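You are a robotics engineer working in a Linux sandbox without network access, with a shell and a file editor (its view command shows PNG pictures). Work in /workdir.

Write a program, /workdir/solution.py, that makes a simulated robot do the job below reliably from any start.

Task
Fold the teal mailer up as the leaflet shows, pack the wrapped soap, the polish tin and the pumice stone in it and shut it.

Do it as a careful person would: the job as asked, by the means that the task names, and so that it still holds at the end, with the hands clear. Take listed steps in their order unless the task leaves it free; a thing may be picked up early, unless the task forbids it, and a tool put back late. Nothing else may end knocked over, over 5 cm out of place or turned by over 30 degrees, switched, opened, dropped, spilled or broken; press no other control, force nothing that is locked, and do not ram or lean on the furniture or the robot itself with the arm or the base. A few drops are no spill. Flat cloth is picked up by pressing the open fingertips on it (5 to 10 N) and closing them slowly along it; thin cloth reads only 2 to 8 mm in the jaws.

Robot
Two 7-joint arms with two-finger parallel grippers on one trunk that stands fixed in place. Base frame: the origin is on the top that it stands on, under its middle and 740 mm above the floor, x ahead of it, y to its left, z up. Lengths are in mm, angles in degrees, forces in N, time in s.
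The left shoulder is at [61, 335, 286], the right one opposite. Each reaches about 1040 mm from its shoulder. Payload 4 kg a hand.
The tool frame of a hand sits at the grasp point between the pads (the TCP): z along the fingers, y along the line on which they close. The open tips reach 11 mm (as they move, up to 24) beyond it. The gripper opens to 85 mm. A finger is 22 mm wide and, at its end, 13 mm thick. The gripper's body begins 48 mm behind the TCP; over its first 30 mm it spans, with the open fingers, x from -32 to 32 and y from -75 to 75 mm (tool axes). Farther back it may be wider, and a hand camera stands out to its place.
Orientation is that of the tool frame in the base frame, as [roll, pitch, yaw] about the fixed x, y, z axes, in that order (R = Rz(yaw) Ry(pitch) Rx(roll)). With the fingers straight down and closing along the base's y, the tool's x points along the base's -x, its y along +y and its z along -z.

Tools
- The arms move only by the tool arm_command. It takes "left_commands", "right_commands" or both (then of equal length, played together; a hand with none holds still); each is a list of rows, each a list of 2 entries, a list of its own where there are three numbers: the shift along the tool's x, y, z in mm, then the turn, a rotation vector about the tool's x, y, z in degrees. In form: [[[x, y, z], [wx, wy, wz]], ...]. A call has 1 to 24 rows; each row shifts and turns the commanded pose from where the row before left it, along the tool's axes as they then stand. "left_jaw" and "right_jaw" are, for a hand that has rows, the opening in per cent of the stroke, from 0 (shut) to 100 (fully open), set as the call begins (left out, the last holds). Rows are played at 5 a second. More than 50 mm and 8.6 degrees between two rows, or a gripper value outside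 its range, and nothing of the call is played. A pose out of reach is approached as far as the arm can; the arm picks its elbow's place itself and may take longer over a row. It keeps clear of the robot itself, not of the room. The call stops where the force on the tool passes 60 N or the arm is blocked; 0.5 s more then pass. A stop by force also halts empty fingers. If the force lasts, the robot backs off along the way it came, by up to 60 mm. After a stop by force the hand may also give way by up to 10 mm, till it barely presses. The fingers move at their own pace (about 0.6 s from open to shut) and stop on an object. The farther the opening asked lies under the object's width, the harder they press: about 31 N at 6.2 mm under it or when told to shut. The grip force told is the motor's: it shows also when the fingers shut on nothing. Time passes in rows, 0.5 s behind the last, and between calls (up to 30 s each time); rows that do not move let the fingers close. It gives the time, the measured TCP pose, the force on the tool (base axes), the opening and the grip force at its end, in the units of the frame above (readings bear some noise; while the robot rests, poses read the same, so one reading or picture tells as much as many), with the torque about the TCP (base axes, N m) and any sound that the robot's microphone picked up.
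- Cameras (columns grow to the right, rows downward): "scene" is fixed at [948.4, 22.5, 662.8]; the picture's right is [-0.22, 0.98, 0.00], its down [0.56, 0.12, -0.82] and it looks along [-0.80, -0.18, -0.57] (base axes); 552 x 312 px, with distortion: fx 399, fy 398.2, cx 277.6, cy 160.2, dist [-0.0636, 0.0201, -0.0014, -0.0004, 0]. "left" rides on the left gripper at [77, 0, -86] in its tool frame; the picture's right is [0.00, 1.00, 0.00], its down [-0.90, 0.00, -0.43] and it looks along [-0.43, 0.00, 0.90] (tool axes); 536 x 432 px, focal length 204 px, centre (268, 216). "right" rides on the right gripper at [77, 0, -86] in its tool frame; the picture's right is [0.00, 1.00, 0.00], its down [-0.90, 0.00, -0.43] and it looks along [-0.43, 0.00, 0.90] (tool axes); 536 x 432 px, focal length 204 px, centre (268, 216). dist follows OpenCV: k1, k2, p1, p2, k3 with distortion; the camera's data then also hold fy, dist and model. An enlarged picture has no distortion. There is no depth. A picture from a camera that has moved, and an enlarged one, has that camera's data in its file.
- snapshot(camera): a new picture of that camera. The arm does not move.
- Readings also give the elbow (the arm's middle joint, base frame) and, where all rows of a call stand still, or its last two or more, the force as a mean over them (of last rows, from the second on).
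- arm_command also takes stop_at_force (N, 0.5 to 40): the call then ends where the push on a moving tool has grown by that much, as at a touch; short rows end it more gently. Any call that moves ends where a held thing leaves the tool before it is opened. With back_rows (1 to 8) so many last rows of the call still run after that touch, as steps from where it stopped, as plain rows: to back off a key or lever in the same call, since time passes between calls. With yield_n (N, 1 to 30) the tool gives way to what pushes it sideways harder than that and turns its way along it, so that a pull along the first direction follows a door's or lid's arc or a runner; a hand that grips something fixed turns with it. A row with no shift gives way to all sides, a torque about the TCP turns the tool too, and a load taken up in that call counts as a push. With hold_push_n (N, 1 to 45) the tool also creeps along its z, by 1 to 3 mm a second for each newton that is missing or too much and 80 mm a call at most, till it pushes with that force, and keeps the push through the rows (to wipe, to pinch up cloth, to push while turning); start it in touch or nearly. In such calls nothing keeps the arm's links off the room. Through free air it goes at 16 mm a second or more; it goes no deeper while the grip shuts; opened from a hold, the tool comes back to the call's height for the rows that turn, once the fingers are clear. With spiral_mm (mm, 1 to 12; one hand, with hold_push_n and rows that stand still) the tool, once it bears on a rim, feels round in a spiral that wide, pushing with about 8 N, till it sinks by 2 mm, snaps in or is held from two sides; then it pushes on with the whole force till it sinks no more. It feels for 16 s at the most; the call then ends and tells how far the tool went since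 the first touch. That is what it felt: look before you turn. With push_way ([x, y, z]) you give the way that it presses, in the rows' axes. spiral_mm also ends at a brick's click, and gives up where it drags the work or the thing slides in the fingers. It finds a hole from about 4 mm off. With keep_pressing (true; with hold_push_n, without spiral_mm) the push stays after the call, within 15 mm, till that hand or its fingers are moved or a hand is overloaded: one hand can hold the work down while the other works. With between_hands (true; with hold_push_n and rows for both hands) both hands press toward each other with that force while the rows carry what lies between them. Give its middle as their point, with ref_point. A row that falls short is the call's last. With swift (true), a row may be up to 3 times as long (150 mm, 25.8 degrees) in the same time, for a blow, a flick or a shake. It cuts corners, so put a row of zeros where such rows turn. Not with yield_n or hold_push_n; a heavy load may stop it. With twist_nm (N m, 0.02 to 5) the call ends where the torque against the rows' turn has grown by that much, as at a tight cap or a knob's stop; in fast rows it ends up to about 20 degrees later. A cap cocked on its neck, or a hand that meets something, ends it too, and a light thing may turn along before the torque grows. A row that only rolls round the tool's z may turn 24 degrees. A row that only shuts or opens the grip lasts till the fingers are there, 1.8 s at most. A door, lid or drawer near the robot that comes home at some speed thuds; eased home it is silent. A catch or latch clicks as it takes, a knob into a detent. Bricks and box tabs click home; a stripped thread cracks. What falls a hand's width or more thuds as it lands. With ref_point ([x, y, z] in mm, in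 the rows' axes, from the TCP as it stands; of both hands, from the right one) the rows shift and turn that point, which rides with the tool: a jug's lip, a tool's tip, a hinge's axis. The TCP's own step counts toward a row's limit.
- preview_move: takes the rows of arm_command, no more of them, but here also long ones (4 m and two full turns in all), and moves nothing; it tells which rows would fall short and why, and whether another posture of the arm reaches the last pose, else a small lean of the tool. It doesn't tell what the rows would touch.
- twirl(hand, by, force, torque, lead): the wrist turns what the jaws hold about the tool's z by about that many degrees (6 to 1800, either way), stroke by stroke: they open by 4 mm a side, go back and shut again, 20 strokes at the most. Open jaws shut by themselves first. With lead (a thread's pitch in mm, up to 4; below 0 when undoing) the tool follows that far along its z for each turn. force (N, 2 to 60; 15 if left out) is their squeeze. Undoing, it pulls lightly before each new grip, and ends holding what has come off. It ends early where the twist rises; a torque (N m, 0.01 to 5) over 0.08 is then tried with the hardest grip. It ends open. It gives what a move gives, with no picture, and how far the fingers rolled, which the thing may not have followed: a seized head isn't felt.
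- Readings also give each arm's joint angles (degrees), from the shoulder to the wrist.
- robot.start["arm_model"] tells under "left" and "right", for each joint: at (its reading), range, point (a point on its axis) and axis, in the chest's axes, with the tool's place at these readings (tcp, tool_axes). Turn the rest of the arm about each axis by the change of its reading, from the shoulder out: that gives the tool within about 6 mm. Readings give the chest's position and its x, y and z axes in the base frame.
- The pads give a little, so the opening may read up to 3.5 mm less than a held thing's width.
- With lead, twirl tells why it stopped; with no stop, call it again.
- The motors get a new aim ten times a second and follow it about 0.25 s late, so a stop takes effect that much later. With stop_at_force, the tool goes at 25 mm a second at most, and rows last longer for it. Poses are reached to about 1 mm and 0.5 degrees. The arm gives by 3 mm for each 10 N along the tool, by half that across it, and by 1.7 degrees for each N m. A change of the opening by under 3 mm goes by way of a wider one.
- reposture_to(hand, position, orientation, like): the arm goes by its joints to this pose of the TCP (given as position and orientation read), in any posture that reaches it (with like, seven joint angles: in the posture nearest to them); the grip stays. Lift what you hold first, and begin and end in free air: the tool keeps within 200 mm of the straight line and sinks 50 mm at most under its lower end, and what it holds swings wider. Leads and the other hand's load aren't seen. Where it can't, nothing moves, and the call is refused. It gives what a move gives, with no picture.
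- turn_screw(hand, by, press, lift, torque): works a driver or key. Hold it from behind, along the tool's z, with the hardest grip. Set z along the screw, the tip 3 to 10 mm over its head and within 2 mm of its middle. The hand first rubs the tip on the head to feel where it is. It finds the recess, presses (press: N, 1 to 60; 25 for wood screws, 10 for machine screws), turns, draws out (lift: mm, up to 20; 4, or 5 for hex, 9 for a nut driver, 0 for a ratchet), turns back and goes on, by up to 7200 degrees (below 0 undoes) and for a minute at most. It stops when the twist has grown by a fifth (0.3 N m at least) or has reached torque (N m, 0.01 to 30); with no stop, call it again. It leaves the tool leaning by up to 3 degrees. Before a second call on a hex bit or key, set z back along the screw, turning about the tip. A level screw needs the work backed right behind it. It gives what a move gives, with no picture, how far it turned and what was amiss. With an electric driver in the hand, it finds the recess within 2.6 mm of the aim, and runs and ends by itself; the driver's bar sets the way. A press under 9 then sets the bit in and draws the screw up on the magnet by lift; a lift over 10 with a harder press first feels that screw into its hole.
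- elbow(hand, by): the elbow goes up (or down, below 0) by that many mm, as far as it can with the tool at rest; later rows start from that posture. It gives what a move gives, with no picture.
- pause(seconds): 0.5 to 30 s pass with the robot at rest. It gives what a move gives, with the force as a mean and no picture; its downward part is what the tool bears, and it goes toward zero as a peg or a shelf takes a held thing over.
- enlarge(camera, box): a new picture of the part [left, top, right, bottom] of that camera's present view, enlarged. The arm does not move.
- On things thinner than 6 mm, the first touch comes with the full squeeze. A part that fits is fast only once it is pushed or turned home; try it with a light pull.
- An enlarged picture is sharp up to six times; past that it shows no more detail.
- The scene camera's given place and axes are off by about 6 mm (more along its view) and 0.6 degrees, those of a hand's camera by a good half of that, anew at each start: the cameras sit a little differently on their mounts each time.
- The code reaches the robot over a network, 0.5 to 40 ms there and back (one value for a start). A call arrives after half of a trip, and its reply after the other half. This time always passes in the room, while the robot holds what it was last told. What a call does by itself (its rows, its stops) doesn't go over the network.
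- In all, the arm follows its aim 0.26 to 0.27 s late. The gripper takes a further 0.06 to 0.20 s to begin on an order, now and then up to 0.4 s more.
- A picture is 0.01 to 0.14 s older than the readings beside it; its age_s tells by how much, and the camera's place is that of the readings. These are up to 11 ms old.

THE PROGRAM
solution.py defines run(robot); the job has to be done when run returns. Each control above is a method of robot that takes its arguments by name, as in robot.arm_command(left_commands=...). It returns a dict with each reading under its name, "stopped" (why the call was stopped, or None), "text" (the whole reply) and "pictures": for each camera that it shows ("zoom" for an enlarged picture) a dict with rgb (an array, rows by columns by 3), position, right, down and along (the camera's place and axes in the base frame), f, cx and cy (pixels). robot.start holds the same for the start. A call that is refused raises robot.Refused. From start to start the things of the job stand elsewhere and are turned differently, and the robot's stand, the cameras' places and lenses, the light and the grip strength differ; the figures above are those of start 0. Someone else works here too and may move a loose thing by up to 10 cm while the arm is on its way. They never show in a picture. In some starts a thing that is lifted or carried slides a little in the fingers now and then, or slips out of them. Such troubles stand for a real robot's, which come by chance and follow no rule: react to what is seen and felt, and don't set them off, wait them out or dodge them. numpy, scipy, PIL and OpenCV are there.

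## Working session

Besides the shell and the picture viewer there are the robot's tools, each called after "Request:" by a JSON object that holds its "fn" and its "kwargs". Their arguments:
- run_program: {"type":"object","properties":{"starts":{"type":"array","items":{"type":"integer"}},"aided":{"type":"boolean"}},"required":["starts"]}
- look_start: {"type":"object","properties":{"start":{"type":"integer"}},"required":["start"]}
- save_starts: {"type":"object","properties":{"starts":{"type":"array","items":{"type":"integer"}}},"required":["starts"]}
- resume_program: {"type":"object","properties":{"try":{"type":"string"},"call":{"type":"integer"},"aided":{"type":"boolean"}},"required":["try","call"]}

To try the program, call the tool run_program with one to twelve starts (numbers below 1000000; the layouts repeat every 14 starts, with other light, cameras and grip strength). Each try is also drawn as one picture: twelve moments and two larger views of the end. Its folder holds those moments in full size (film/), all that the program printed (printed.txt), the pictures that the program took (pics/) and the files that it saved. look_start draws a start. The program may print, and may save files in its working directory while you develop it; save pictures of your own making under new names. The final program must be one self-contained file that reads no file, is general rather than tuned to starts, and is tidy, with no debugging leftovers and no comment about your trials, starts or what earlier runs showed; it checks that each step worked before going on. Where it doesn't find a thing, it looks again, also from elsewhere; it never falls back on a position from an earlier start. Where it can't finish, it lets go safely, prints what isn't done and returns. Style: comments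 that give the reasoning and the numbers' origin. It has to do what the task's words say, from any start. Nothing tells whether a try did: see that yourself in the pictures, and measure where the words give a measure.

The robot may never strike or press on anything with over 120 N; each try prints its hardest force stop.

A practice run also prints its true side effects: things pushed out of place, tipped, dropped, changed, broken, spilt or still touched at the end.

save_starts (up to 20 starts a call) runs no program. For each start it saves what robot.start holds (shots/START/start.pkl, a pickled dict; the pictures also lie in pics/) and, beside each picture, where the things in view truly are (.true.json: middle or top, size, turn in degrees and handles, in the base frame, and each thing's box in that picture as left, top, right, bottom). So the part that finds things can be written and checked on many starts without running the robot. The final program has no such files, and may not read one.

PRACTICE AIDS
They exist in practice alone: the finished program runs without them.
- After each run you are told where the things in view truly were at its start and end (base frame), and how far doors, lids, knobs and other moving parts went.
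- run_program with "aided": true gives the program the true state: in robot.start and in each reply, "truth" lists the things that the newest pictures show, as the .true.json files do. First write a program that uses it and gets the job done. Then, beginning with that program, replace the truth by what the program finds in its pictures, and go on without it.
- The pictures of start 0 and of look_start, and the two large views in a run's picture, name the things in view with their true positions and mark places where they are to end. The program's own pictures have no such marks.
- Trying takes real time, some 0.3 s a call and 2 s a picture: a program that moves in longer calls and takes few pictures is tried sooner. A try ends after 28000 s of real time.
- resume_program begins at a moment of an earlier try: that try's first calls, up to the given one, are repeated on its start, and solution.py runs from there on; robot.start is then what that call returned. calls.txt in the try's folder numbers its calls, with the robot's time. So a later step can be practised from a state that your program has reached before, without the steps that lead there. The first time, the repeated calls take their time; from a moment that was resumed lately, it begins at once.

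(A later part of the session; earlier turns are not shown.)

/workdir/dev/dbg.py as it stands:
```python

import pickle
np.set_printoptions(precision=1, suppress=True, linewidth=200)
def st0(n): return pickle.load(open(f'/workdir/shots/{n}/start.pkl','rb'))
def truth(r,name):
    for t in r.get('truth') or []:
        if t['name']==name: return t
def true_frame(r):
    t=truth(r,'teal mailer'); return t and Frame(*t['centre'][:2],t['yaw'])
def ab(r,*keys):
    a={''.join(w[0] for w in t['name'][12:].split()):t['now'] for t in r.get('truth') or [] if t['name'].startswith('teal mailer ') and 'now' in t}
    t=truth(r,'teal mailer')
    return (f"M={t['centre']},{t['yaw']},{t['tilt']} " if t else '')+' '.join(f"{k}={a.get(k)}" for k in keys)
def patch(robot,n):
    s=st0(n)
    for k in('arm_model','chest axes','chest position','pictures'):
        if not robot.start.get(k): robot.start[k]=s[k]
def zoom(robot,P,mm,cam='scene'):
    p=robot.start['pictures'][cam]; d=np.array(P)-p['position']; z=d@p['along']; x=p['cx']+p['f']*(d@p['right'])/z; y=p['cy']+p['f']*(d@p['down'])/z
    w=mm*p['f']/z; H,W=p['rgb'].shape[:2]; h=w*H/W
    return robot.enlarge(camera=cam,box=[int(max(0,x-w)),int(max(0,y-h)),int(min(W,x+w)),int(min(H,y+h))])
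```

```bash
cd /workdir; cat s/steps.py
```

```text
# ---------------------------------------------------------------- the steps
def arc(angle, radius):
    """Outward and up from a crease to a point on the outer face of a panel that is folded by that angle."""
    return radius * cs(angle) + 1.5 * sn(angle), 1.5 + radius * sn(angle) - 1.5 * cs(angle)


def on_tuck(u, slope, fold, radius, behind=0):
    """A point of the tuck flap, when the lid stands so many degrees up from lying back."""
    way = slope + fold
    return np.array([u, 63.4 + 109 * cs(slope) + radius * cs(way) + behind * sn(way), 62 + 109 * sn(slope) + radius * sn(way) - behind * cs(way)])


class Job(Handler):
    """The leaflet's steps. Each one starts from the folds that were last seen, so that it can be tried again."""

    def confirm(self, hand, name, angles, least):
        """Measures a fold, whose likeliest angles come first."""
        self.look(hand, states=[{name: angle} for angle in angles])
        if self.folds[name] < least:
            raise Failed(f"the fold stands at only {self.folds[name]:.0f} degrees")

    def pinch_flap(self, hand, frame):
        self.follow(hand, [frame] * 2, 8, jaws={hand: 0})
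        if not 1.3 < self.rig.width(hand) < 6:
            raise Failed("the flap is not between the fingers")

    def bite(self, hand, outside, inside, inward, force):
        """Presses a pad, which just touches the bench, against the edge of a flat panel. Gives its shift from `inside`."""
        rig = self.rig
        self.follow(hand, [outside] * 4, 6)
        up, off = np.clip((rig.force(hand)[2] - 3) / 3, -0.5, 3), 1
        for _ in range(5):
            self.follow(hand, [moved(inside, inward * off + Z * up)] * 4, 4)
            felt = rig.force(hand)
            missing = force + 0.7 * max(0, felt[2]) + felt @ self.M.R @ inward  # the bench's friction takes a part
            if missing < 1.5:
                break
            off += min(3.5, 0.6 * missing)
            up += np.clip((felt[2] - 3) / 6, -0.3, 1)
        return inward * off + Z * up

    def fold_front(self, last):
        """A pad lifts the wall's edge by friction, gets under it and takes it round to the angle `last`.

        The first lift needs the holding hand in line with the pad, or the blank turns away. For the second it stands aside."""
        first, lifting = self.folds.get("front", 0), last < 90

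        def pad(c, angle, radius=None):
            out, up = arc(angle, radius or np.interp(angle, (0, 60, 120), (55, 46, 45)))
            R = tool(c.camera, np.interp(angle, (20, min(last, 100)), (5, c.forward)), c.side)
            up += 11 * abs(sn(c.side)) - np.interp(angle, (0, 10), (1, 0))
            return pad_at((c.u, -56.5 - out, up), R, 48, -V), 48, {"front": angle}

        def over(c):
            return [pad(c, angle) for angle in (8, 15, 30, 45, 60, 75, 90, 110, 130, 145, 160) if min(first - 15, 45) <= angle <= last]

        def frames(c):
            outside = pad(c, 0 if lifting else first - 12, 66)
            return [moved(outside, 25 * Z), outside] + over(c)

        works = options(frames, lambda c: abs(c.side) / (20 if lifting else 40) + c.forward / 100,
                        u=(-70, -40, 40, 70), camera=(0, 180), side=(0, -15, 15), forward=(5, 25))
        holds = presses(44, u=(-70, -45, -20, 20, 45, 70), v=[42 if lifting else 25], camera=(-90, -45, -135, 0, 180, 90),
                        forward=(0, -15 if lifting else 25), side=(0, -15, 15, -30, 30))
        hand, c = self.prepare(works, holds, give=0, spacing=50 if lifting else 160)
        self.follow(hand, frames(c)[:2], 6)
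        if lifting:  # The crease yields at 12 degrees with 3.6 N at the edge, which takes a bite of 12 N.
            off = self.bite(hand, pad(c, 0, 66), pad(c, 0, 54), V, 13)
            self.follow(hand, [moved(pad(c, angle, 54), off) for angle in (10, 20, 30, 38)], 2.2)
            self.follow(hand, [pad(c, 30, 62), pad(c, 6, 64)], 8)
        self.follow(hand, over(c), 5)
        self.rig.call("pause", seconds=3 if lifting else 9)  # the crease creeps for about 10 s
        back = [pad(c, angle) for angle in np.linspace(last, last / 2 - 5, 4)] + [pad(c, last / 2 - 5, 66)] * lifting
        self.follow(hand, back + [moved(back[-1], 50 * Z)], 12)
        self.let_go(other(hand))
        self.confirm(hand, "front", (28, 0) if lifting else range(87, 10, -12), 17 if lifting else 70)

    def raise_back(self):
        """The back wall has no free edge. So it is held flat, and the floor is tipped up by the front wall."""
        def tipped(c, angle):
            (p, R), hinge, turn = astride(c)[-1][0], np.array([c.u, -56.5, 1.5]), rot(U, -angle / 4)
            p = hinge + 113 * (V - cs(angle) * V + sn(angle) * Z) + turn @ (p - hinge)
            return (p, turn @ R), 3, {"floor": angle, "back": angle, "front": 90 - 0.75 * angle}

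        def frames(c):
            return astride(c) + [tipped(c, angle) for angle in range(15, 76, 15)] + [(*astride(c)[-1][:2], {"back": a}) for a in (8, 16, 26, 38)]

        holds = presses(30, u=(-80, -50, 50, 80), v=[88], camera=range(-135, 181, 45), forward=(-8, -16), side=(0, -20, 20, -40, 40))
        hand, c = self.prepare(pinches(frames=frames), holds, overhang=45, shared=8)
        self.follow(hand, [tipped(c, angle) for angle in range(15, 76, 15)], 12)
        self.rig.call("pause", seconds=3)
        self.rig.shift(other(hand), 22 * Z, mm=8)
        self.follow(hand, [tipped(c, 60), tipped(c, 45)], 12)
        self.rig.shift(other(hand), 110 * Z)
        self.grips[other(hand)] = None
        self.follow(hand, [tipped(c, angle) for angle in (30, 15, 0)], 12)
        self.folds["front"] = 90
        self.confirm(other(hand), "back", (34, 40, 28, 21, 14, 7, 0), 20)

    def fold_back(self):
        """A finger hooks behind a wing of the lid and stands it up. Then the hand pinches it and lays the wall over."""
        first = self.folds["back"] + self.folds.get("lid", 0) * 0.6

        def hook(c, angle, behind=0):
            out, up = arc(angle, 156)
            R = tool(c.camera, c.forward * np.interp(angle, (40, 80), (1, 0)), c.s * c.side)
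            return pad_at((c.s * 116, 56.5 + out + behind, up - np.interp(angle, (30, 90), (22, 34))), R, 60, V), 60, {"back": angle}

        def held(c, angle):
            point = c.s * 116, 56.5 + 61 * cs(angle), 61 * sn(angle) + 62
            return tips_at(point, tool(c.camera, 0, c.s * c.side), 3), 3, {"back": angle, "lid": 90 - angle}

        def hooking(c):
            return [moved(hook(c, first - 2, 18), 50 * Z), hook(c, first - 2, 18)] + [hook(c, angle) for angle in np.linspace(first, 80, 4)]

        def frames(c):
            return hooking(c) + [held(c, angle) for angle in (90, 105, 120, 135, 150)] + [(*moved(held(c, 90), 80 * Z)[:2], {"back": 84, "lid": -27})]

        works = options(frames, lambda c: (c.side + c.forward) / 100, s=(1, -1), camera=(0, 180), side=(0, 15, 30), forward=(0, 15))
        hand, c = self.prepare(works, pinches(), give=10, overhang=20, shared=9)
        self.follow(hand, hooking(c), 12)
        self.pinch_flap(hand, held(c, 84))
        self.follow(hand, [held(c, 90)], 4)
        # Bearing on the wall's top keeps the floor down, so that the other hand can make room.
        sunk = self.rig.bear(hand, 20)
        self.follow(hand, [moved(held(c, angle), sunk) for angle in (100, 110, 120)], 4)
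        self.let_go(other(hand))
        self.make_way(other(hand), [self.M.pose(held(c, 150)[0])], room=170)
        self.follow(hand, [moved(held(c, angle), sunk) for angle in (130, 140, 150)], 4)
        self.rig.call("pause", seconds=8)
        self.follow(hand, [moved(held(c, angle), sunk) for angle in (135, 120, 108)], 8)
        self.rig.jaws(hand, 85)
        self.follow(hand, [moved(held(c, 90), 10 * Z), moved(held(c, 85), 90 * Z)], 15)
        self.folds.update({"front": 78, "lid": -27, **{(ear, s): -14 for ear in ("front ear", "back ear") for s in (1, -1)}})
        self.confirm(hand, "back", range(84, 30, -8), 72)

    def fold_ear(self, wall, s):
        """The shut fingers sweep an ear round till it lies against its wall."""
        name, back = (wall + " ear", s), wall == "back"
        first = self.folds[name]

        def pushed(c, angle):
            camera = -np.interp(angle, (10, 100), (c.turn, 90 if back else c.turn))
            R = tool(90 + s * (camera - 90), np.interp(angle, (30, 150), (c.ahead, c.forward)), s * np.interp(angle, (10, 90, 150), (c.side, 0, c.last)))
            at = s * (100 + np.interp(angle, (10, 60, 150), (46 if back else 38, 37, 40))), 71 if back else -79
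            tip = touching(name, {**self.folds, **upright, name: angle}, at, R, SHUT)
            return tips_at(tip + Z * max(0, 7 - (tip + SHUT @ R.T)[:, 2].min()), R, 0), 0, {**upright, name: max(angle, first)}

        def frames(c):
            sweep = [pushed(c, angle) for angle in np.linspace(first, 166, 10)]
            behind = moved(sweep[0], V * (12 if back else -12))
            return [moved(behind, (s * 32, 0, 20)), behind] + sweep

        upright = {} if back else {"front": 90}
        choices = (dict(turn=(0, 45, 90), side=(0, 15, 30), ahead=(15, 30, 40), forward=(10, 25)) if back
                   else dict(turn=(90, -90), side=(0, 15), ahead=[0], forward=(0, -10)))
        works = options(frames, lambda c: (c.side + c.ahead + c.last + abs(c.forward)) / 150, last=(0, 15), **choices)
        hand, c = self.prepare(works, pinches(self.sides()))
        self.follow(hand, frames(c), 10)
        self.rig.call("pause", seconds=2)
        self.follow(hand, [moved(pushed(c, angle), up * Z) for angle, up in ((145, 0), (120, 6), (95, 16), (80, 60))], 16, 8)
        self.confirm(hand, name, (93, 60, 30, 0), 75)

    def right_back_wall(self, s):
        """Folding its ear lets the back wall sink. A push on the ear's upper edge stands it up again."""
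        def frames(c):
            R = tool(90 - s * (c.turn + 90), c.forward, s * c.side)

            def pushed(wall, above=0):
                Q, t = placed({"back": wall, ("back ear", s): 90})["back ear", s]
                return tips_at(Q @ (s * 142, 103.2, 1.5) + t + (0, -4, above), R, 0), 0, {"back": min(wall, 90)}
            return [pushed(70, 20), pushed(70), pushed(80), pushed(90), pushed(93)]

        if self.folds["back"] < 81:
            hand, c = self.prepare(options(frames, lambda c: (c.turn / 3 + c.side + c.forward) / 100, turn=(0, 45), side=(0, 15), forward=(10, 25)), pinches())
            self.follow(hand, frames(c), 4)
            self.rig.shift(hand, 30 * Z, mm=10)
            self.confirm(hand, "back", range(84, 60, -5), 76)

    def roll(self, s):
        """An end strip is lifted like the front wall, rolled over the ears, and pressed down till its tabs click into the floor."""
        rig, strip = self.rig, [("outer", s), ("top", s), ("inner", s)]
        outer, top, inner = strip

        def outer_pad(c, crease, angle, radius, folds):
            out, up = arc(angle, radius)
            up += 11 * sn(c.forward) - np.interp(angle, (0, 5), (1, 0))
            return pad_at((s * (crease + out), np.interp(angle, (55, 100), (-28, -20)), up), tool(-90, c.forward, s * 5), 54, s * U), 54, folds

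        def curl(c, angle, radius=62):
            return outer_pad(c, 167, angle, radius, {inner: angle})

        def lift(c, angle):
            return outer_pad(c, 103.5, 18 + 1.1 * angle, np.interp(angle, (0, 35), (104, 98)), {outer: angle, top: 45})

        def over(c, angle, fold, radius, lean):
            R = tool(-90, c.forward * np.interp(fold, (40, 90), (1, 0.5)), s * lean)
            folds = {outer: angle, top: max(0, fold - 25), inner: min(fold, 25)}
            return pad_at(touching(inner, folds, (s * (170.5 + radius), 0), R, FINGER * (1, -s * np.sign(R[0, 1]), 1)), R, 54, -s * U), 54, folds

        def down(c, z, lean, fold):
            return pad_at((s * 106.5, 0, z), tool(-90, c.forward * lean / 50, s * lean), 54, s * U), 54, {outer: 90, top: 90, inner: fold}

        def lifting(c):
            return [moved(curl(c, 0, 75), 25 * Z), curl(c, 0, 75), curl(c, 40)] + [lift(c, angle) for angle in range(0, 76, 15)]

        def rolling(c):
            pushes = [over(c, *a) for a in ((28, 22, 42, c.side), (50, 28, 36, c.side), (72, 30, 26, c.side), (90, 35, 14, 20),
                                            (90, 55, 17, 25), (90, 75, 24, 25), (90, 92, 33, 25))]
            return [moved(pushes[0], 60 * Z)] + pushes + [down(c, 38, 22, 10), down(c, 35, 14, 20), down(c, 34, 5, 30)]

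        def seated(lean):
            return tips_at((s * 100.3, 0, 30), tool(-90, 0, s * lean), 10), 10, {}

        def measure(*states):
            self.look(hand, states=[dict(zip(strip, state)) for state in states])

        flat = self.folds.get(outer, 0) < 22
        works = options(lambda c: lifting(c) * flat + rolling(c), lambda c: (c.forward + 15 - c.side) / 100, forward=(0, 15, 30), side=(0, 15))
        hand, c = self.prepare(works, pinches(self.sides()))
        if flat:
            self.follow(hand, lifting(c)[:2], 6)
            if self.folds.get(inner, 0) + self.folds.get(top, 0) < 12:
                off = self.bite(hand, curl(c, 0, 75), curl(c, 0), -s * U, 9)
                self.follow(hand, [moved(curl(c, angle), off) for angle in (10, 20, 30, 40, 50)], 4)
                self.follow(hand, [curl(c, 40, 72), curl(c, 6, 72)], 12)
            self.follow(hand, [curl(c, 6, 56), curl(c, 17, 53), curl(c, 30, 51)], 5)
            self.follow(hand, lifting(c)[3:], 7)
            self.follow(hand, [lift(c, 55), lift(c, 35), lift(c, 18)], 15)
            self.follow(hand, [moved(lift(c, 18), 45 * Z), rolling(c)[0]], 25, 8)
            measure((39, 12, 12), (20, 12, 12), (3, 12, 12), (0, 0, 0))
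            if self.folds[outer] < 22:
                raise Failed("the end strip stayed down")
        self.follow(hand, rolling(c)[:2], 25, 8)
        self.follow(hand, rolling(c)[2:], 6, 4)
        for z, width in ((33, 40), (30, 26)):
            self.follow(hand, [(pad_at((s * 106.5, 0, z), tool(-90), 54, s * U),)], 6, 8, jaws={hand: width})
        rig.heard = ""
        for _ in range(3):  # Rocking works the inner wall's tabs over the floor.
            self.follow(hand, [seated(-8)], 5, 4, jaws={hand: 22})
            rig.jaws(hand, 0, 1)
            self.follow(hand, [seated(2)], 45, 2)
            if rig.width(hand) < 11:
                break
        for force in (20, 26, 32, 38):
            if "click" not in rig.heard:
                rig.bear(hand, force)
        rig.bear(hand, 0)
        rig.jaws(hand, 44)
        rig.shift(hand, 80 * Z, mm=20)
        measure((90, 81, 99), (51, 52, 45), (70, 65, 70), (39, 12, 12))
        if self.folds[outer] < 80:
            raise Failed("the side wall's tabs did not catch")
        self.folds.update({outer: 90, top: 81, inner: 99, ("front ear", s): 90, ("back ear", s): 90, "front": 90})
        self.locked |= {*strip, ("front ear", s), ("back ear", s), "front"}

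    def pack(self, name, s):
        """The goods lie side by side across the floor, clear of where the lid's wings and tuck flap go down.

        The hand can't get near a side wall. So it sets a thing down farther in, then leans away and pushes it out."""
        rig, width = self.rig, THINGS[name][1]
        u, end = s * (60 - width / 2) if s else -2, s * (78 - width)

        def lowered(c):
            return Frame(u, 6, c.turn).pose(shifted(grasp(c.pitch, width), Z * (3 if s else 14))), width + 8, {}

        def pushing(c, to):
            R = rot(V, -25 * s) @ lowered(c)[0][1]
            return pad_at((to, 6, 9 + 11 * abs(R[2, 0])), R, width + 8, -s * U), width + 8, {}

        def frames(c):
            return [moved(lowered(c), 85 * Z), lowered(c)] + ([pushing(c, u - s * (width / 2 + 4)), pushing(c, end)] if s else [])

        for _ in range(4):
            picks = self.best_picks(name)
            works = options(frames, lambda c: picks[c.pitch][0] + abs(c.pitch) / 50, pitch=PITCHES[:3], turn=(90, -90))
            if min(picks[pitch][0].min() for pitch in PITCHES[:3]) > 1.5:
                self.set_aside(name, self.M.out(card(self.folds)))
                continue
            hand, c = self.prepare(works, give=2)
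            if self.pick(name, hand, c.pitch):
                break
        else:
            raise Failed(f"the {name} can't be taken")
        self.approach(hand, [self.M.pose(frame[0]) for frame in frames(c)])
        self.check_load(name)
        self.look(hand)
        self.follow(hand, frames(c)[:1], 20)
        self.set_down(name, hand, self.M.pose(lowered(c)[0]))
        if s:
            self.follow(hand, frames(c)[2:] + frames(c)[2:3], 5, 5)
        rig.shift(hand, -90 * rig.aim[hand][1][:, 2] * (0.5, 0.5, 1), mm=20)

    def fold_wing(self, s):
        """A wing is pinched and turned square to the lid; then one finger lays it against the lid."""
        name, slope = ("wing", s), self.folds["back"] + self.folds["lid"]
        first = np.clip(self.folds.get(name, 0), 22, 90)

        def on_lid(u, along, off, slope):
            return np.array([s * u, 62 + along * cs(slope) - off * sn(slope), 62 + along * sn(slope) + off * cs(slope)])

        def turned(c, angle, width=3, behind=0):
            point = on_lid(92 + 38 * cs(angle), 68, 38 * sn(angle) - behind, 90 - c.lean)
            return tips_at(point, tool(90 - s * (90 + angle), -c.lean), width), width, {"lid": 6 - c.lean, name: angle}

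        def pushed(u, along, off, slope, lean, angle):
            return pad_at(on_lid(u, along, off + 11, slope), tool(-90, -lean), 40, s * U), 40, {"lid": slope - 84, name: angle}

        def pushing(c):
            return [pushed(90, 65, 24, 70, c.lean, 95), pushed(70, 58, 20, 66, 5, 135), pushed(56, 50, 12, 60, 0, 160), pushed(49, 48, 4, 52, 0, 170)]

        def frames(c):
            around = *turned(c, first, 75, 14 + (84 - c.lean - slope) * 1.2)[:2], {}
            return [moved(around, 45 * Z), around] + [turned(c, angle) for angle in np.linspace(first, 98, 5)] + pushing(c)

        hand, c = self.prepare(options(frames, lambda c: (22 - c.lean) / 30, lean=(8, 15, 22)), pinches(self.sides()))
        self.follow(hand, frames(c)[:2], 15)
        self.pinch_flap(hand, frames(c)[2])
        self.follow(hand, frames(c)[3:7], 8, 7)
        self.follow(hand, pushing(c), 7, 5, jaws={hand: 40})
        self.rig.call("pause", seconds=1.5)
        self.follow(hand, [moved(pushing(c)[2], (s * out, -ahead, up)) for out, ahead, up in ((5, 20, 10), (40, 45, 25), (55, 45, 90))], 16)
        self.folds["lid"] = -19
        self.confirm(hand, name, range(96, -5, -16), 84)

    def fold_tuck(self):
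        def held(c, slope, fold, width=3):
            R = tool(c.camera, slope + fold - 90, c.side)
            return tips_at(on_tuck(c.u, slope, fold, 24 + 11 * abs(sn(c.side))), R, width), width, {"lid": slope - 84, "tuck": fold}

        def frames(c):
            around = *moved(held(c, 63, 27, 85), 22 * V)[:2], {}
            return [moved(around, 45 * Z), around] + [held(c, *a) for a in ((63, 27), (50, 55), (38, 82), (28, 107))]

        works = options(frames, lambda c: abs(c.side) / 50 + abs(c.u) / 200, u=(0, -30, 30), camera=(0, 180), side=(0, -15, 15))
        hand, c = self.prepare(works, pinches(self.sides()))
        self.follow(hand, frames(c)[:2], 15)
        self.pinch_flap(hand, frames(c)[2])
        self.follow(hand, frames(c)[3:], 8, 5)
        self.rig.call("pause", seconds=2)
        self.follow(hand, [held(c, 60, 55)], 10, 5)
        self.rig.jaws(hand, 70, 2)
        self.rig.shift(hand, -70 * self.rig.aim[hand][1][:, 2], mm=20)
        self.folds["lid"] = -21
        self.confirm(hand, "tuck", range(53, -5, -13), 35)

    def shut(self):
        """A finger on the tuck flap swings the lid over, keeps the flap bent till it is behind the front wall, and presses the lid home."""
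        def rim(c):
            R = tool(90 - 90 * c.s, c.forward, c.s * 25)
            on = tips_at((c.s * 105.5, 0, 65) + 3 * R[:, 0], R, 0), 0, {}
            return [moved(on, 25 * Z), on]

        def swung(c, slope, fold, lean):
            point = on_tuck(c.u, slope, fold, 36, np.interp(slope + fold, (120, 200), (7, 1.5))) + Z * 11 * abs(sn(c.side))
            return pad_at(point, tool(c.camera, lean, c.side), 50, -V), 50, {"lid": slope - 88, "tuck": fold}

        def home(c, slope, lean):
            point = c.u, 63 + 70 * cs(slope) + 1.5 * sn(slope), 62 + 70 * sn(slope) - 1.5 * cs(slope) + 11 * abs(sn(c.side))
            return pad_at(point, tool(c.camera, lean, c.side), 62, V), 62, {"lid": slope - 90, "tuck": 95}

        def frames(c):
            behind = *moved(swung(c, 60, 58, 0), 25 * V)[:2], {}
            return [moved(behind, 45 * Z), behind] + [swung(c, *a) for a in ((62, 55, 0), (80, 72, 0), (95, 92, 0), (110, 106, 0),
                                                                              (130, 114, 3), (146, 118, 8), (156, 115, 16))]

        works = options(frames, lambda c: abs(c.side) / 50 + abs(c.u) / 200, u=(0, -30, 30), camera=(0, 180), side=(0, -15, 15))
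        holds = options(rim, lambda c: c.forward / 100, lambda c: c, s=(1, -1), forward=(0, 15), thickness=[0], force=[30])
        hand, c = self.prepare(works, holds)
        self.follow(hand, frames(c), 7)
        self.follow(hand, [home(c, 165, 8), home(c, 173, 4), home(c, 180, 2)], 5, jaws={hand: 62})
        self.rig.bear(hand, 10)
        self.rig.shift(hand, 90 * Z, mm=15)
        self.let_go(other(hand))
        self.look(hand, states=[{"lid": lid, "tuck": tuck} for lid, tuck in ((96, 83), (80, 95), (65, 60), (40, 55), (10, 55), (-20, 55))])
        if self.folds["back"] + self.folds["lid"] < 172:
            raise Failed("the lid did not stay shut")

    def recover(self):
        """Lets go of everything after a failure, and draws the hands back."""
        rig = self.rig
        for hand in HANDS:
            rig.aim[hand], self.grips[hand] = rig.pose(hand), None
            if rig.aim[hand][0][2] < 200:
                with contextlib.suppress(Failed):
                    if 1 < rig.width(hand) < 30:
                        rig.jaws(hand, 44)
                    rig.shift(hand, -75 * unit(rig.aim[hand][1][:, 2] - Z), mm=12)

    def attempt(self, step):
        """Tries a step up to four times, in another way if there is a good one."""
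        self.tried = []
        for _ in range(4):
            self.attempted = None
            try:
                step()
                return True
            except Failed as failure:
                print("Trying again, because", failure)
                self.tried.append(self.attempted)
                self.recover()
        return False


def run(robot):
    job = Job(Rig(robot))
    steps = {"find the mailer and the goods": job.survey, "lift the front wall": functools.partial(job.fold_front, 60),
             "fold the front wall": functools.partial(job.fold_front, 160),
             "raise the back wall": job.raise_back, "fold the back wall": job.fold_back}
    for s, side in ((1, "first"), (-1, "second")):
        steps[f"fold the {side} front ear"] = functools.partial(job.fold_ear, "front", s)
        steps[f"fold the {side} back ear"] = functools.partial(job.fold_ear, "back", s)
        if s > 0:
            steps["right the back wall"] = functools.partial(job.right_back_wall, s)
        steps[f"roll the {side} side wall"] = functools.partial(job.roll, s)
    for name, s in zip(THINGS, (1, -1, 0)):
        steps[f"pack the {name}"] = functools.partial(job.pack, name, s)
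    steps.update({"fold the first wing": functools.partial(job.fold_wing, 1), "fold the second wing": functools.partial(job.fold_wing, -1),
                  "fold the tuck flap": job.fold_tuck, "shut the lid": job.shut})
    for i, step in enumerate(steps.values()):
        if not job.attempt(step):
            print("Not done:", ", ".join(list(steps)[i:]))
            return
```

```bash
cd /workdir; cat dev/tail.py; echo ------; cat b lg x mk; echo ------; cat dev/sim.py; echo -----; cat dev/lk.py
```

```text
import time, sys, traceback, os
RESUME=globals().get('RESUME'); STOP=globals().get('STOP',99); N0=globals().get('N0')
LOG=open('log.txt','w',buffering=1)
def log(*a): print(*a,file=LOG)
def short(c): return c and ' '.join(f'{k[:3]}={v:g}' for k,v in vars(c).items() if k not in('force','thickness'))
KEY={'front':'fw','back':'bw','lid':'l','tuck':'tf'}
for s_,c_ in((1,'r'),(-1,'l')):
    for n_,k_ in(('front ear','fe'),('back ear','be'),('outer','ow'),('top','wt'),('inner','iw'),('wing','lw')): KEY[n_,s_]=c_+k_
class Tap:
    def __init__(s,robot): s.r=robot; s.n=0; s.start=robot.start; s.Refused=robot.Refused; s.T={}; s.A={}; s.job=None; s.t=0; s.pics=0; s.take(robot.start)
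    def take(s,r):
        ch=[]
        for t in r.get('truth') or []:
            s.T[t['name']]=t
            if t['name'].startswith('teal mailer ') and 'now' in t:
                k=''.join(w[0] for w in t['name'][12:].split())
                if abs(s.A.get(k,0)-t['now'])>1.5: ch.append(f"{k}={t['now']:.0f}"); s.A[k]=t['now']
        return ' '.join(ch)
    def tm(s):
        t=s.T.get('teal mailer'); M=s.job.M
        return f"dM={M.inv([*t['centre'][:2],0])[:2].round().astype(int).tolist()},{t['yaw']-M.yaw:.1f}"+(f",tilt{t['tilt']}" if t['tilt'] else '') if t and M else ''
    def __getattr__(s,name):
        f=getattr(s.r,name)
        def call(**k):
            s.n+=1
            try: r=f(**k)
            except s.Refused as e: log(s.n,name,'REFUSED',e); raise
            ch=s.take(r); s.t=r.get('time',s.t)
            fr=[x for x in traceback.extract_stack()[:-1] if x.name not in('call','move','follow','shift','jaws','<lambda>','<listcomp>','<genexpr>')][-1]
            if name in('arm_command','pause'):
                M=s.job.M or Frame(0,0,0); out=[]
                for h in HANDS:
                    if h+'_commands' in k or name=='pause':
                        R=Rotation.from_euler('xyz',r[h+'_orientation'],degrees=True).as_matrix(); w=r[h+'_width']
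                        out.append(f"{h[0].upper()}{M.inv(r[h+'_position']+R[:,2]*tip_z(np.clip(w,0,85))).round().astype(int).tolist()} F{(np.array(r[h+'_ft_force'])@M.R).round().astype(int).tolist()} w{w:.1f}".replace(', ',','))
                    elif size(np.array(r[h+'_ft_force']))>4: out.append(f"({h[0]}F{(np.array(r[h+'_ft_force'])@M.R).round().astype(int).tolist()})".replace(', ',','))
                heard=r['text'].split('heard')[1].split('\n')[0] if 'heard' in r['text'] else ''
                log(s.n,f"{s.t:.0f}s {fr.name}",*out,s.tm(),ch,heard,('STOP '+r['stopped']) if r['stopped'] else '','REACH' if 'out of reach' in r['text'] else '')
            elif name=='preview_move':
                if 'fall short' in r['text']: log(s.n,'preview',r['text'][:260].replace('\n',' '))
            elif name in('snapshot','enlarge'):
                s.pics+=1; s.job.raw.append((s.n,k['camera'],list(r['pictures'].values())[0],dict(s.job.rig.now,pictures=None,truth=None),r.get('truth')))
            return r
        return call
_Job=Job
class Job(_Job):
    def __init__(s,rig):
        s.raw=[]; s.k=0; rig.robot.job=s; s.tap=rig.robot; super().__init__(rig)
    def choose(s,*a,**k):
        t=time.process_time(); p=super().choose(*a,**k)
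        log(f'   plan {p.cost:.2f} at {p.place.row[0]} {"stay" if p.place is s.M else ""} {p.hand} [{short(p.work.choice)}] hold [{p.hold and short(p.hold.choice)}] {time.process_time()-t:.1f}s'); return p
    def look(s,*h,**k):
        n=len(s.raw); before=(s.M.row[0],dict(s.folds),set(s.locked)); t=time.process_time()
        try: return super().look(*h,**k)
        finally:
            A={''.join(w[0] for w in n[12:].split()):t['now'] for n,t in s.tap.T.items() if n.startswith('teal mailer ') and 'now' in t}
            log(f'   look#{s.tap.n} {s.M.row[0]} {s.tap.tm()} share {getattr(s,"share",0):.2f}',*[f"{KEY.get(n,n)}={a:.0f}/{A.get(KEY.get(n),np.nan):.0f}" for n,a in s.folds.items() if n not in s.locked],f'{time.process_time()-t:.1f}s')
            raw=[(a,b,dict(c,rgb=cv2.imencode('.png',np.array(c['rgb']))[1]),d,e) for a,b,c,d,e in s.raw[n:]]
            pickle.dump(dict(before=before,k=k,raw=raw,T=s.tap.T,mounts=s.mounts,tints=s.tints,after=(s.M.row[0],s.folds)),open(f'look{s.tap.n:04d}.pkl','wb')); del s.raw[:]
    def note(s,name,frame):
        super().note(name,frame); t=s.tap.T.get(name)
        if frame and t and traceback.extract_stack()[-2].name in('spot','survey'): log('   see',name,frame.row[0],'true',t['centre'],t['yaw'])
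    def save(s):
        d={k:v for k,v in vars(s).items() if k not in('rig','views','scene','raw','tap','M','things','beside','bare','near','k','last_seen','attempted','tried')}
        pickle.dump((s.tap.n,d,s.M.row[0],{k:f and f.row[0] for k,f in s.things.items()},s.rig.aim,s.tap.T,s.tap.A),open(f'state{s.k:02d}.pkl','wb'))
        if not os.path.exists('world.pkl'): pickle.dump((s.beside.astype(np.float16),s.bare,s.near),open('world.pkl','wb'))
    def load(s,d,k):
        s.tap.n,v,M,things,aim,s.tap.T,s.tap.A=pickle.load(open(f'/workdir/{d}/state{k:02d}.pkl','rb')); vars(s).update(v); s.M=Frame(*M); s.rig.aim=aim
        b,s.bare,s.near=pickle.load(open(f'/workdir/{d}/world.pkl','rb')); s.beside=np.float32(b)
        for n,r in things.items(): s.note(n,None if r is None else Frame(*r))
        s.scene.mount=s.mounts['scene']
    def attempt(s,step):
        s.k+=1
        if RESUME and s.k<RESUME[1]: return True
        if RESUME and s.k==RESUME[1]: s.load(*RESUME)
        if s.k>1: s.save()
        if s.k>STOP: return False
        name=step.func.__name__+str(step.args) if hasattr(step,'func') else step.__name__
        log(f'=== {s.k} {name} call {s.tap.n} t {s.tap.t:.0f} cpu {time.process_time():.0f}'); return super().attempt(step)
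    def recover(s,*a):
        log('FAILED',sys.exc_info()[1]); print('  step',s.k,'call',s.tap.n); return super().recover(*a)
_run=run
def run(robot):
    if RESUME:
        s=pickle.load(open(f'/workdir/{RESUME[0]}/start.pkl','rb'))
        for k in('arm_model','chest axes','chest position','pictures'): robot.start[k]=s[k]
    pickle.dump(robot.start,open('start.pkl','wb'))
    tap=Tap(robot)
    try: _run(tap)
    finally: print('calls',tap.n,'pics',tap.pics,'t',round(tap.t),'cpu',round(time.process_time()))
------
#!/bin/bash
# b [RESUME_DIR STEP [STOP]] : dev build
cd /workdir
if [ -n "$2" ] && [ "$1" != "-" ]; then d=$(ls -d runs/$1_start* | head -1); [ -d "runs/$1" ] && d=runs/$1; echo "RESUME=('$d',$2); STOP=${3:-99}" > /tmp/cfg.py; python3 -c "
import pickle;print('$d call',pickle.load(open('$d/state%02d.pkl'%$2,'rb'))[0])"; else echo "STOP=${2:-99}" > /tmp/cfg.py; fi
./mk s/geo.py s/rig.py s/eyes.py s/plan.py s/watch.py s/handle.py s/steps.py dev/dbg.py /tmp/cfg.py dev/tail.py
#!/bin/bash
# lg RUN fromstep [tostep]
awk -v a=$2 -v b=${3:-$2} '/^===/{k=$2} k>=a&&k<=b' /workdir/runs/$1/log.txt | grep -v " settle \| travel .*[0-9] *$" | sed 's/  */ /g; s/dM=//; s/, /,/g; s/; the commanded pose is now the measured one//' | cut -c1-${W:-170}
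#!/bin/bash
# x RUN STEP file : experiment build; file defines go(job,rig,robot)
cd /workdir
echo "RESUME=('runs/$1',$2); STOP=99" > /tmp/cfg.py
cat > /tmp/xt.py <<'F'

def _run(tap):
    job=Job(Rig(tap)); job.load(*RESUME); job.rig.aim={h:job.rig.pose(h) for h in HANDS}; job.M=true_frame(tap.start) or job.M
    go(job,job.rig,tap)
F
./mk s/geo.py s/rig.py s/eyes.py s/plan.py s/watch.py s/handle.py s/steps.py dev/dbg.py /tmp/cfg.py dev/tail.py /tmp/xt.py $3
#!/bin/bash
cat "$@" > solution.py && python3 -m py_compile solution.py && echo built
------
import sys,time,traceback
src=''.join(open(f'/workdir/s/{f}.py').read() for f in ('geo','rig','eyes','plan','watch','handle','steps'))
open('/tmp/all.py','w').write(src); exec(compile(src,'/tmp/all.py','exec'))
exec(open('/workdir/dev/dbg.py').read())
VERB='-v' in sys.argv; STOP=int(([a[2:] for a in sys.argv if a[:2]=='-s']+[99])[0])
def short(c): return c and ' '.join(f'{k[:3]}={v:g}' for k,v in vars(c).items() if k not in('force','thickness'))
class FRig(Rig):
    def __init__(s,st,now):
        super().__init__(SimpleNamespace(start=st)); s.now=now; s.aim={h:Rig.pose(s,h) for h in HANDS}; s.w=dict.fromkeys(HANDS,85); s.t=0
    def pose(s,h): return s.aim[h] if hasattr(s,'aim') else Rig.pose(s,h)
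    def parts(s,c): return []
    def call(s,name,**k): s.t+=k.get('seconds',0)
    def move(s,paths,mm=45,deg=8,jaws=None,**o):
        for h,p in paths.items():
            ps=between(s.aim[h],p,mm,deg); s.t+=.2*len(ps)+.5
            sl=slack(s.shoulder[h],*stacked(ps)).min()
            if sl<-8: print('      !! slack',h,round(sl),traceback.extract_stack()[-3].name,traceback.extract_stack()[-3].lineno)
            s.aim[h]=p[-1]
        s.w.update(jaws or {}); s.heard+='click'; return True
    def width(s,h):
        if s.w[h]==0 and s.job.loaded==h: return THINGS[s.job.last_seen[0]][1]
        if s.w[h]==0 and s.job.grips[h]: return s.job.grips[h].thickness
        return s.w[h] or 2
    def bear(s,h,f): return -14*Z if f==20 and not s.job.grips[h] else 0*Z
    def reaches(s,h,p): return True
    def settle(s,h): pass
def diag(s,works,holds,give=5,overhang=0,shared=None,**k):
    rest=card(s.folds); print('folds',s.folds)
    moved = [state[size(state - rest) > 4] for state in (card({**s.folds, **folds}) for _, _, folds in works[0].frames)]
    moving, held = thinned(np.vstack(moved), 6), thinned(np.vstack([rest, *moved[:shared]]), 6)
    places,_=s.places(); places=places[:1500]
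    for o in works[:24]:
        print('W',short(o.choice),'gaps',np.array([gap(pose, hull(width)[FINGERS:], card({**s.folds, **folds})) for pose, width, folds in o.frames]).round(),'rate',s.rate(o,places).min(1).round(2),s.rate(o,s.M.row)[:,0].round(2))
    ok=[o for o in holds if gap(o.frames[-1][0], hull(o.frames[-1][1])[FINGERS:], held)>1.5]
    print('holds fitting',len(ok),'of',len(holds))
    res=[]
    for w in works[::max(1,len(works)//20)]:
        for h in ok[::max(1,len(ok)//40)]:
            res.append((min(hand_gap(pose,width,*h.frames[-1][:2]) for pose,width,_ in w.frames[:shared]),short(w.choice),short(h.choice)))
    for r in sorted(res)[::-1][:8]: print(r)
    print('card',crowding(s.card_margins(places,np.vstack([rest,moving]))).min(), dict(zip(OBSTACLES,s.card_margins(s.M.row,moving)[0].round())))
class SJob(Job):
    def __init__(s,rig):
        super().__init__(rig); rig.job=s
    def survey(s):
        s.__dict__.update(W); s.M=Frame(*M0); s.things={k:Frame(*r) for k,r in T0.items()}
    def look(s,*h,states=({},)):
        s.folds.update(states[0])
        if ('back ear',1) in states[0]: s.folds['back']=72
    def snap(s,c): pass
    def spot(s,*a): return True
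    def bite(s,*a): return 0*Z
    def choose(s,*a,**k):
        t=time.time()
        try: p=super().choose(*a,**k); s.last=p
        except Failed:
            if '-d' in sys.argv: diag(s,*a,**k); sys.exit()
            raise
        if '-D' in sys.argv and p.cost>2: diag(s,*a,**k)
        if VERB: print(f'      plan {p.cost:.2f} at {p.place.row[0]} {"stay" if p.place is s.M else ""} {p.hand} [{short(p.work.choice)}] hold [{p.hold and short(p.hold.choice)}] {time.time()-t:.1f}s')
        return p
    def bring(s,leg):
        s.notes.append(f'carry{leg.hand[0].upper()}({leg.cost:.1f})->{leg.places[-1].round().astype(int).tolist()}'); super().bring(leg)
    def set_aside(s,name,used):
        super().set_aside(name,used); s.notes.append(f'{name[-5:]}->{s.things[name].c[:2].round().astype(int).tolist()}')
    def attempt(s,step):
        s.k=getattr(s,'k',0)+1
        if s.k>STOP: return False
        s.notes=[]; s.last=None; t=time.time(); ok=super().attempt(step)
        name=step.func.__name__+str(step.args) if hasattr(step,'func') else step.__name__
        if s.last and (VERB or s.notes or s.last.cost>1.3 or not ok): print(f'  {name[-22:]:22} {s.last.cost:.2f} {s.last.hand[0]} {time.time()-t:.0f}s',*s.notes)
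        return ok
Job=SJob
_print=print
def print(*a,**k):
    if a[0]!='Not done:': _print(*a,**k)
for n in [int(a) for a in sys.argv[1:] if a[0]!='-']:
    st,now,W,M0,T0=pickle.load(open(f'/workdir/dev/w{n}.pkl','rb'))
    g=FRig(st,now); Rig_=Rig; Rig=lambda r:g; t=time.time(); print('== layout',n,M0.round())
    try: run(None)
    except Exception: traceback.print_exc()
    Rig=Rig_; print('  cpu',round(time.time()-t),'robot',round(g.t),flush=True)
-----
# offline: how well do saved looks tell hypotheses apart
import sys,glob,time
src=''.join(open(f'/workdir/s/{f}.py').read() for f in ('geo','rig','eyes','plan','watch','handle','steps'))
exec(compile(src,'/tmp/all.py','exec')); exec(open('/workdir/dev/dbg.py').read())
KEY={'front':'fw','back':'bw','lid':'l','tuck':'tf'}
for s_,c_ in((1,'r'),(-1,'l')):
    for n_,k_ in(('front ear','fe'),('back ear','be'),('outer','ow'),('top','wt'),('inner','iw'),('wing','lw')): KEY[n_,s_]=c_+k_
def load(run,n):
    d=pickle.load(open(f'/workdir/runs/{run}/look{n:04d}.pkl','rb')); st=pickle.load(open(f'/workdir/runs/{run}/start.pkl','rb'))
    g=Rig(SimpleNamespace(start=st)); views=[]
    for _,cam,pic,now,tr in d['raw']:
        g.now=now; views.append(View(cam,dict(pic,rgb=cv2.imdecode(pic['rgb'],1)),d['mounts'][cam],g.parts(cam)))
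    A={''.join(w[0] for w in n[12:].split()):t['now'] for n,t in d['T'].items() if n.startswith('teal mailer ') and 'now' in t}
    t=d['T']['teal mailer']
    return SimpleNamespace(d=d,views=views,rig=g,M=Frame(*d['after'][0]),folds=d['after'][1],true={k:A.get(v,0) for k,v in KEY.items()},TM=Frame(*t['centre'][:2],t['yaw']))
def draw(views,M,folds,out,scale=1.5):
    ims=[]
    for v in views:
        im=cv2.resize(np.uint8(v.rgb*(0.6+0.4*v.open[...,None])),None,fx=scale,fy=scale)
        for c in shape_of(M,folds)[1]: cv2.polylines(im,[np.int32(v.project(c[:len(c)//2])*scale)],True,(255,255,0),1)
        ims.append(im)
    H=max(i.shape[0] for i in ims); cv2.imwrite(out,np.hstack([np.pad(i,((0,H-i.shape[0]),(0,0),(0,0))) for i in ims])[...,::-1])
if __name__=='__main__':
    run=sys.argv[1]
    for n in map(int,sys.argv[2:]):
        L=load(run,n); print('look',n); t=time.time()
        for name in ('front','back','lid',('front ear',1),('back ear',1),('front ear',-1),('back ear',-1),('outer',1)):
            an=np.arange(-30,111,20); m=np.array([[mismatch([v],L.M,{**L.folds,name:a}) for a in an] for v in L.views]); m0=np.array([mismatch([v],L.M,L.folds) for v in L.views])
            print(f'{KEY[name]:4} true {L.true[name]:4.0f}',*(m-m0[:,None]).round(1))
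        print(m0,time.time()-t); draw(L.views,L.M,L.folds,f'/tmp/l{n}.png')
```

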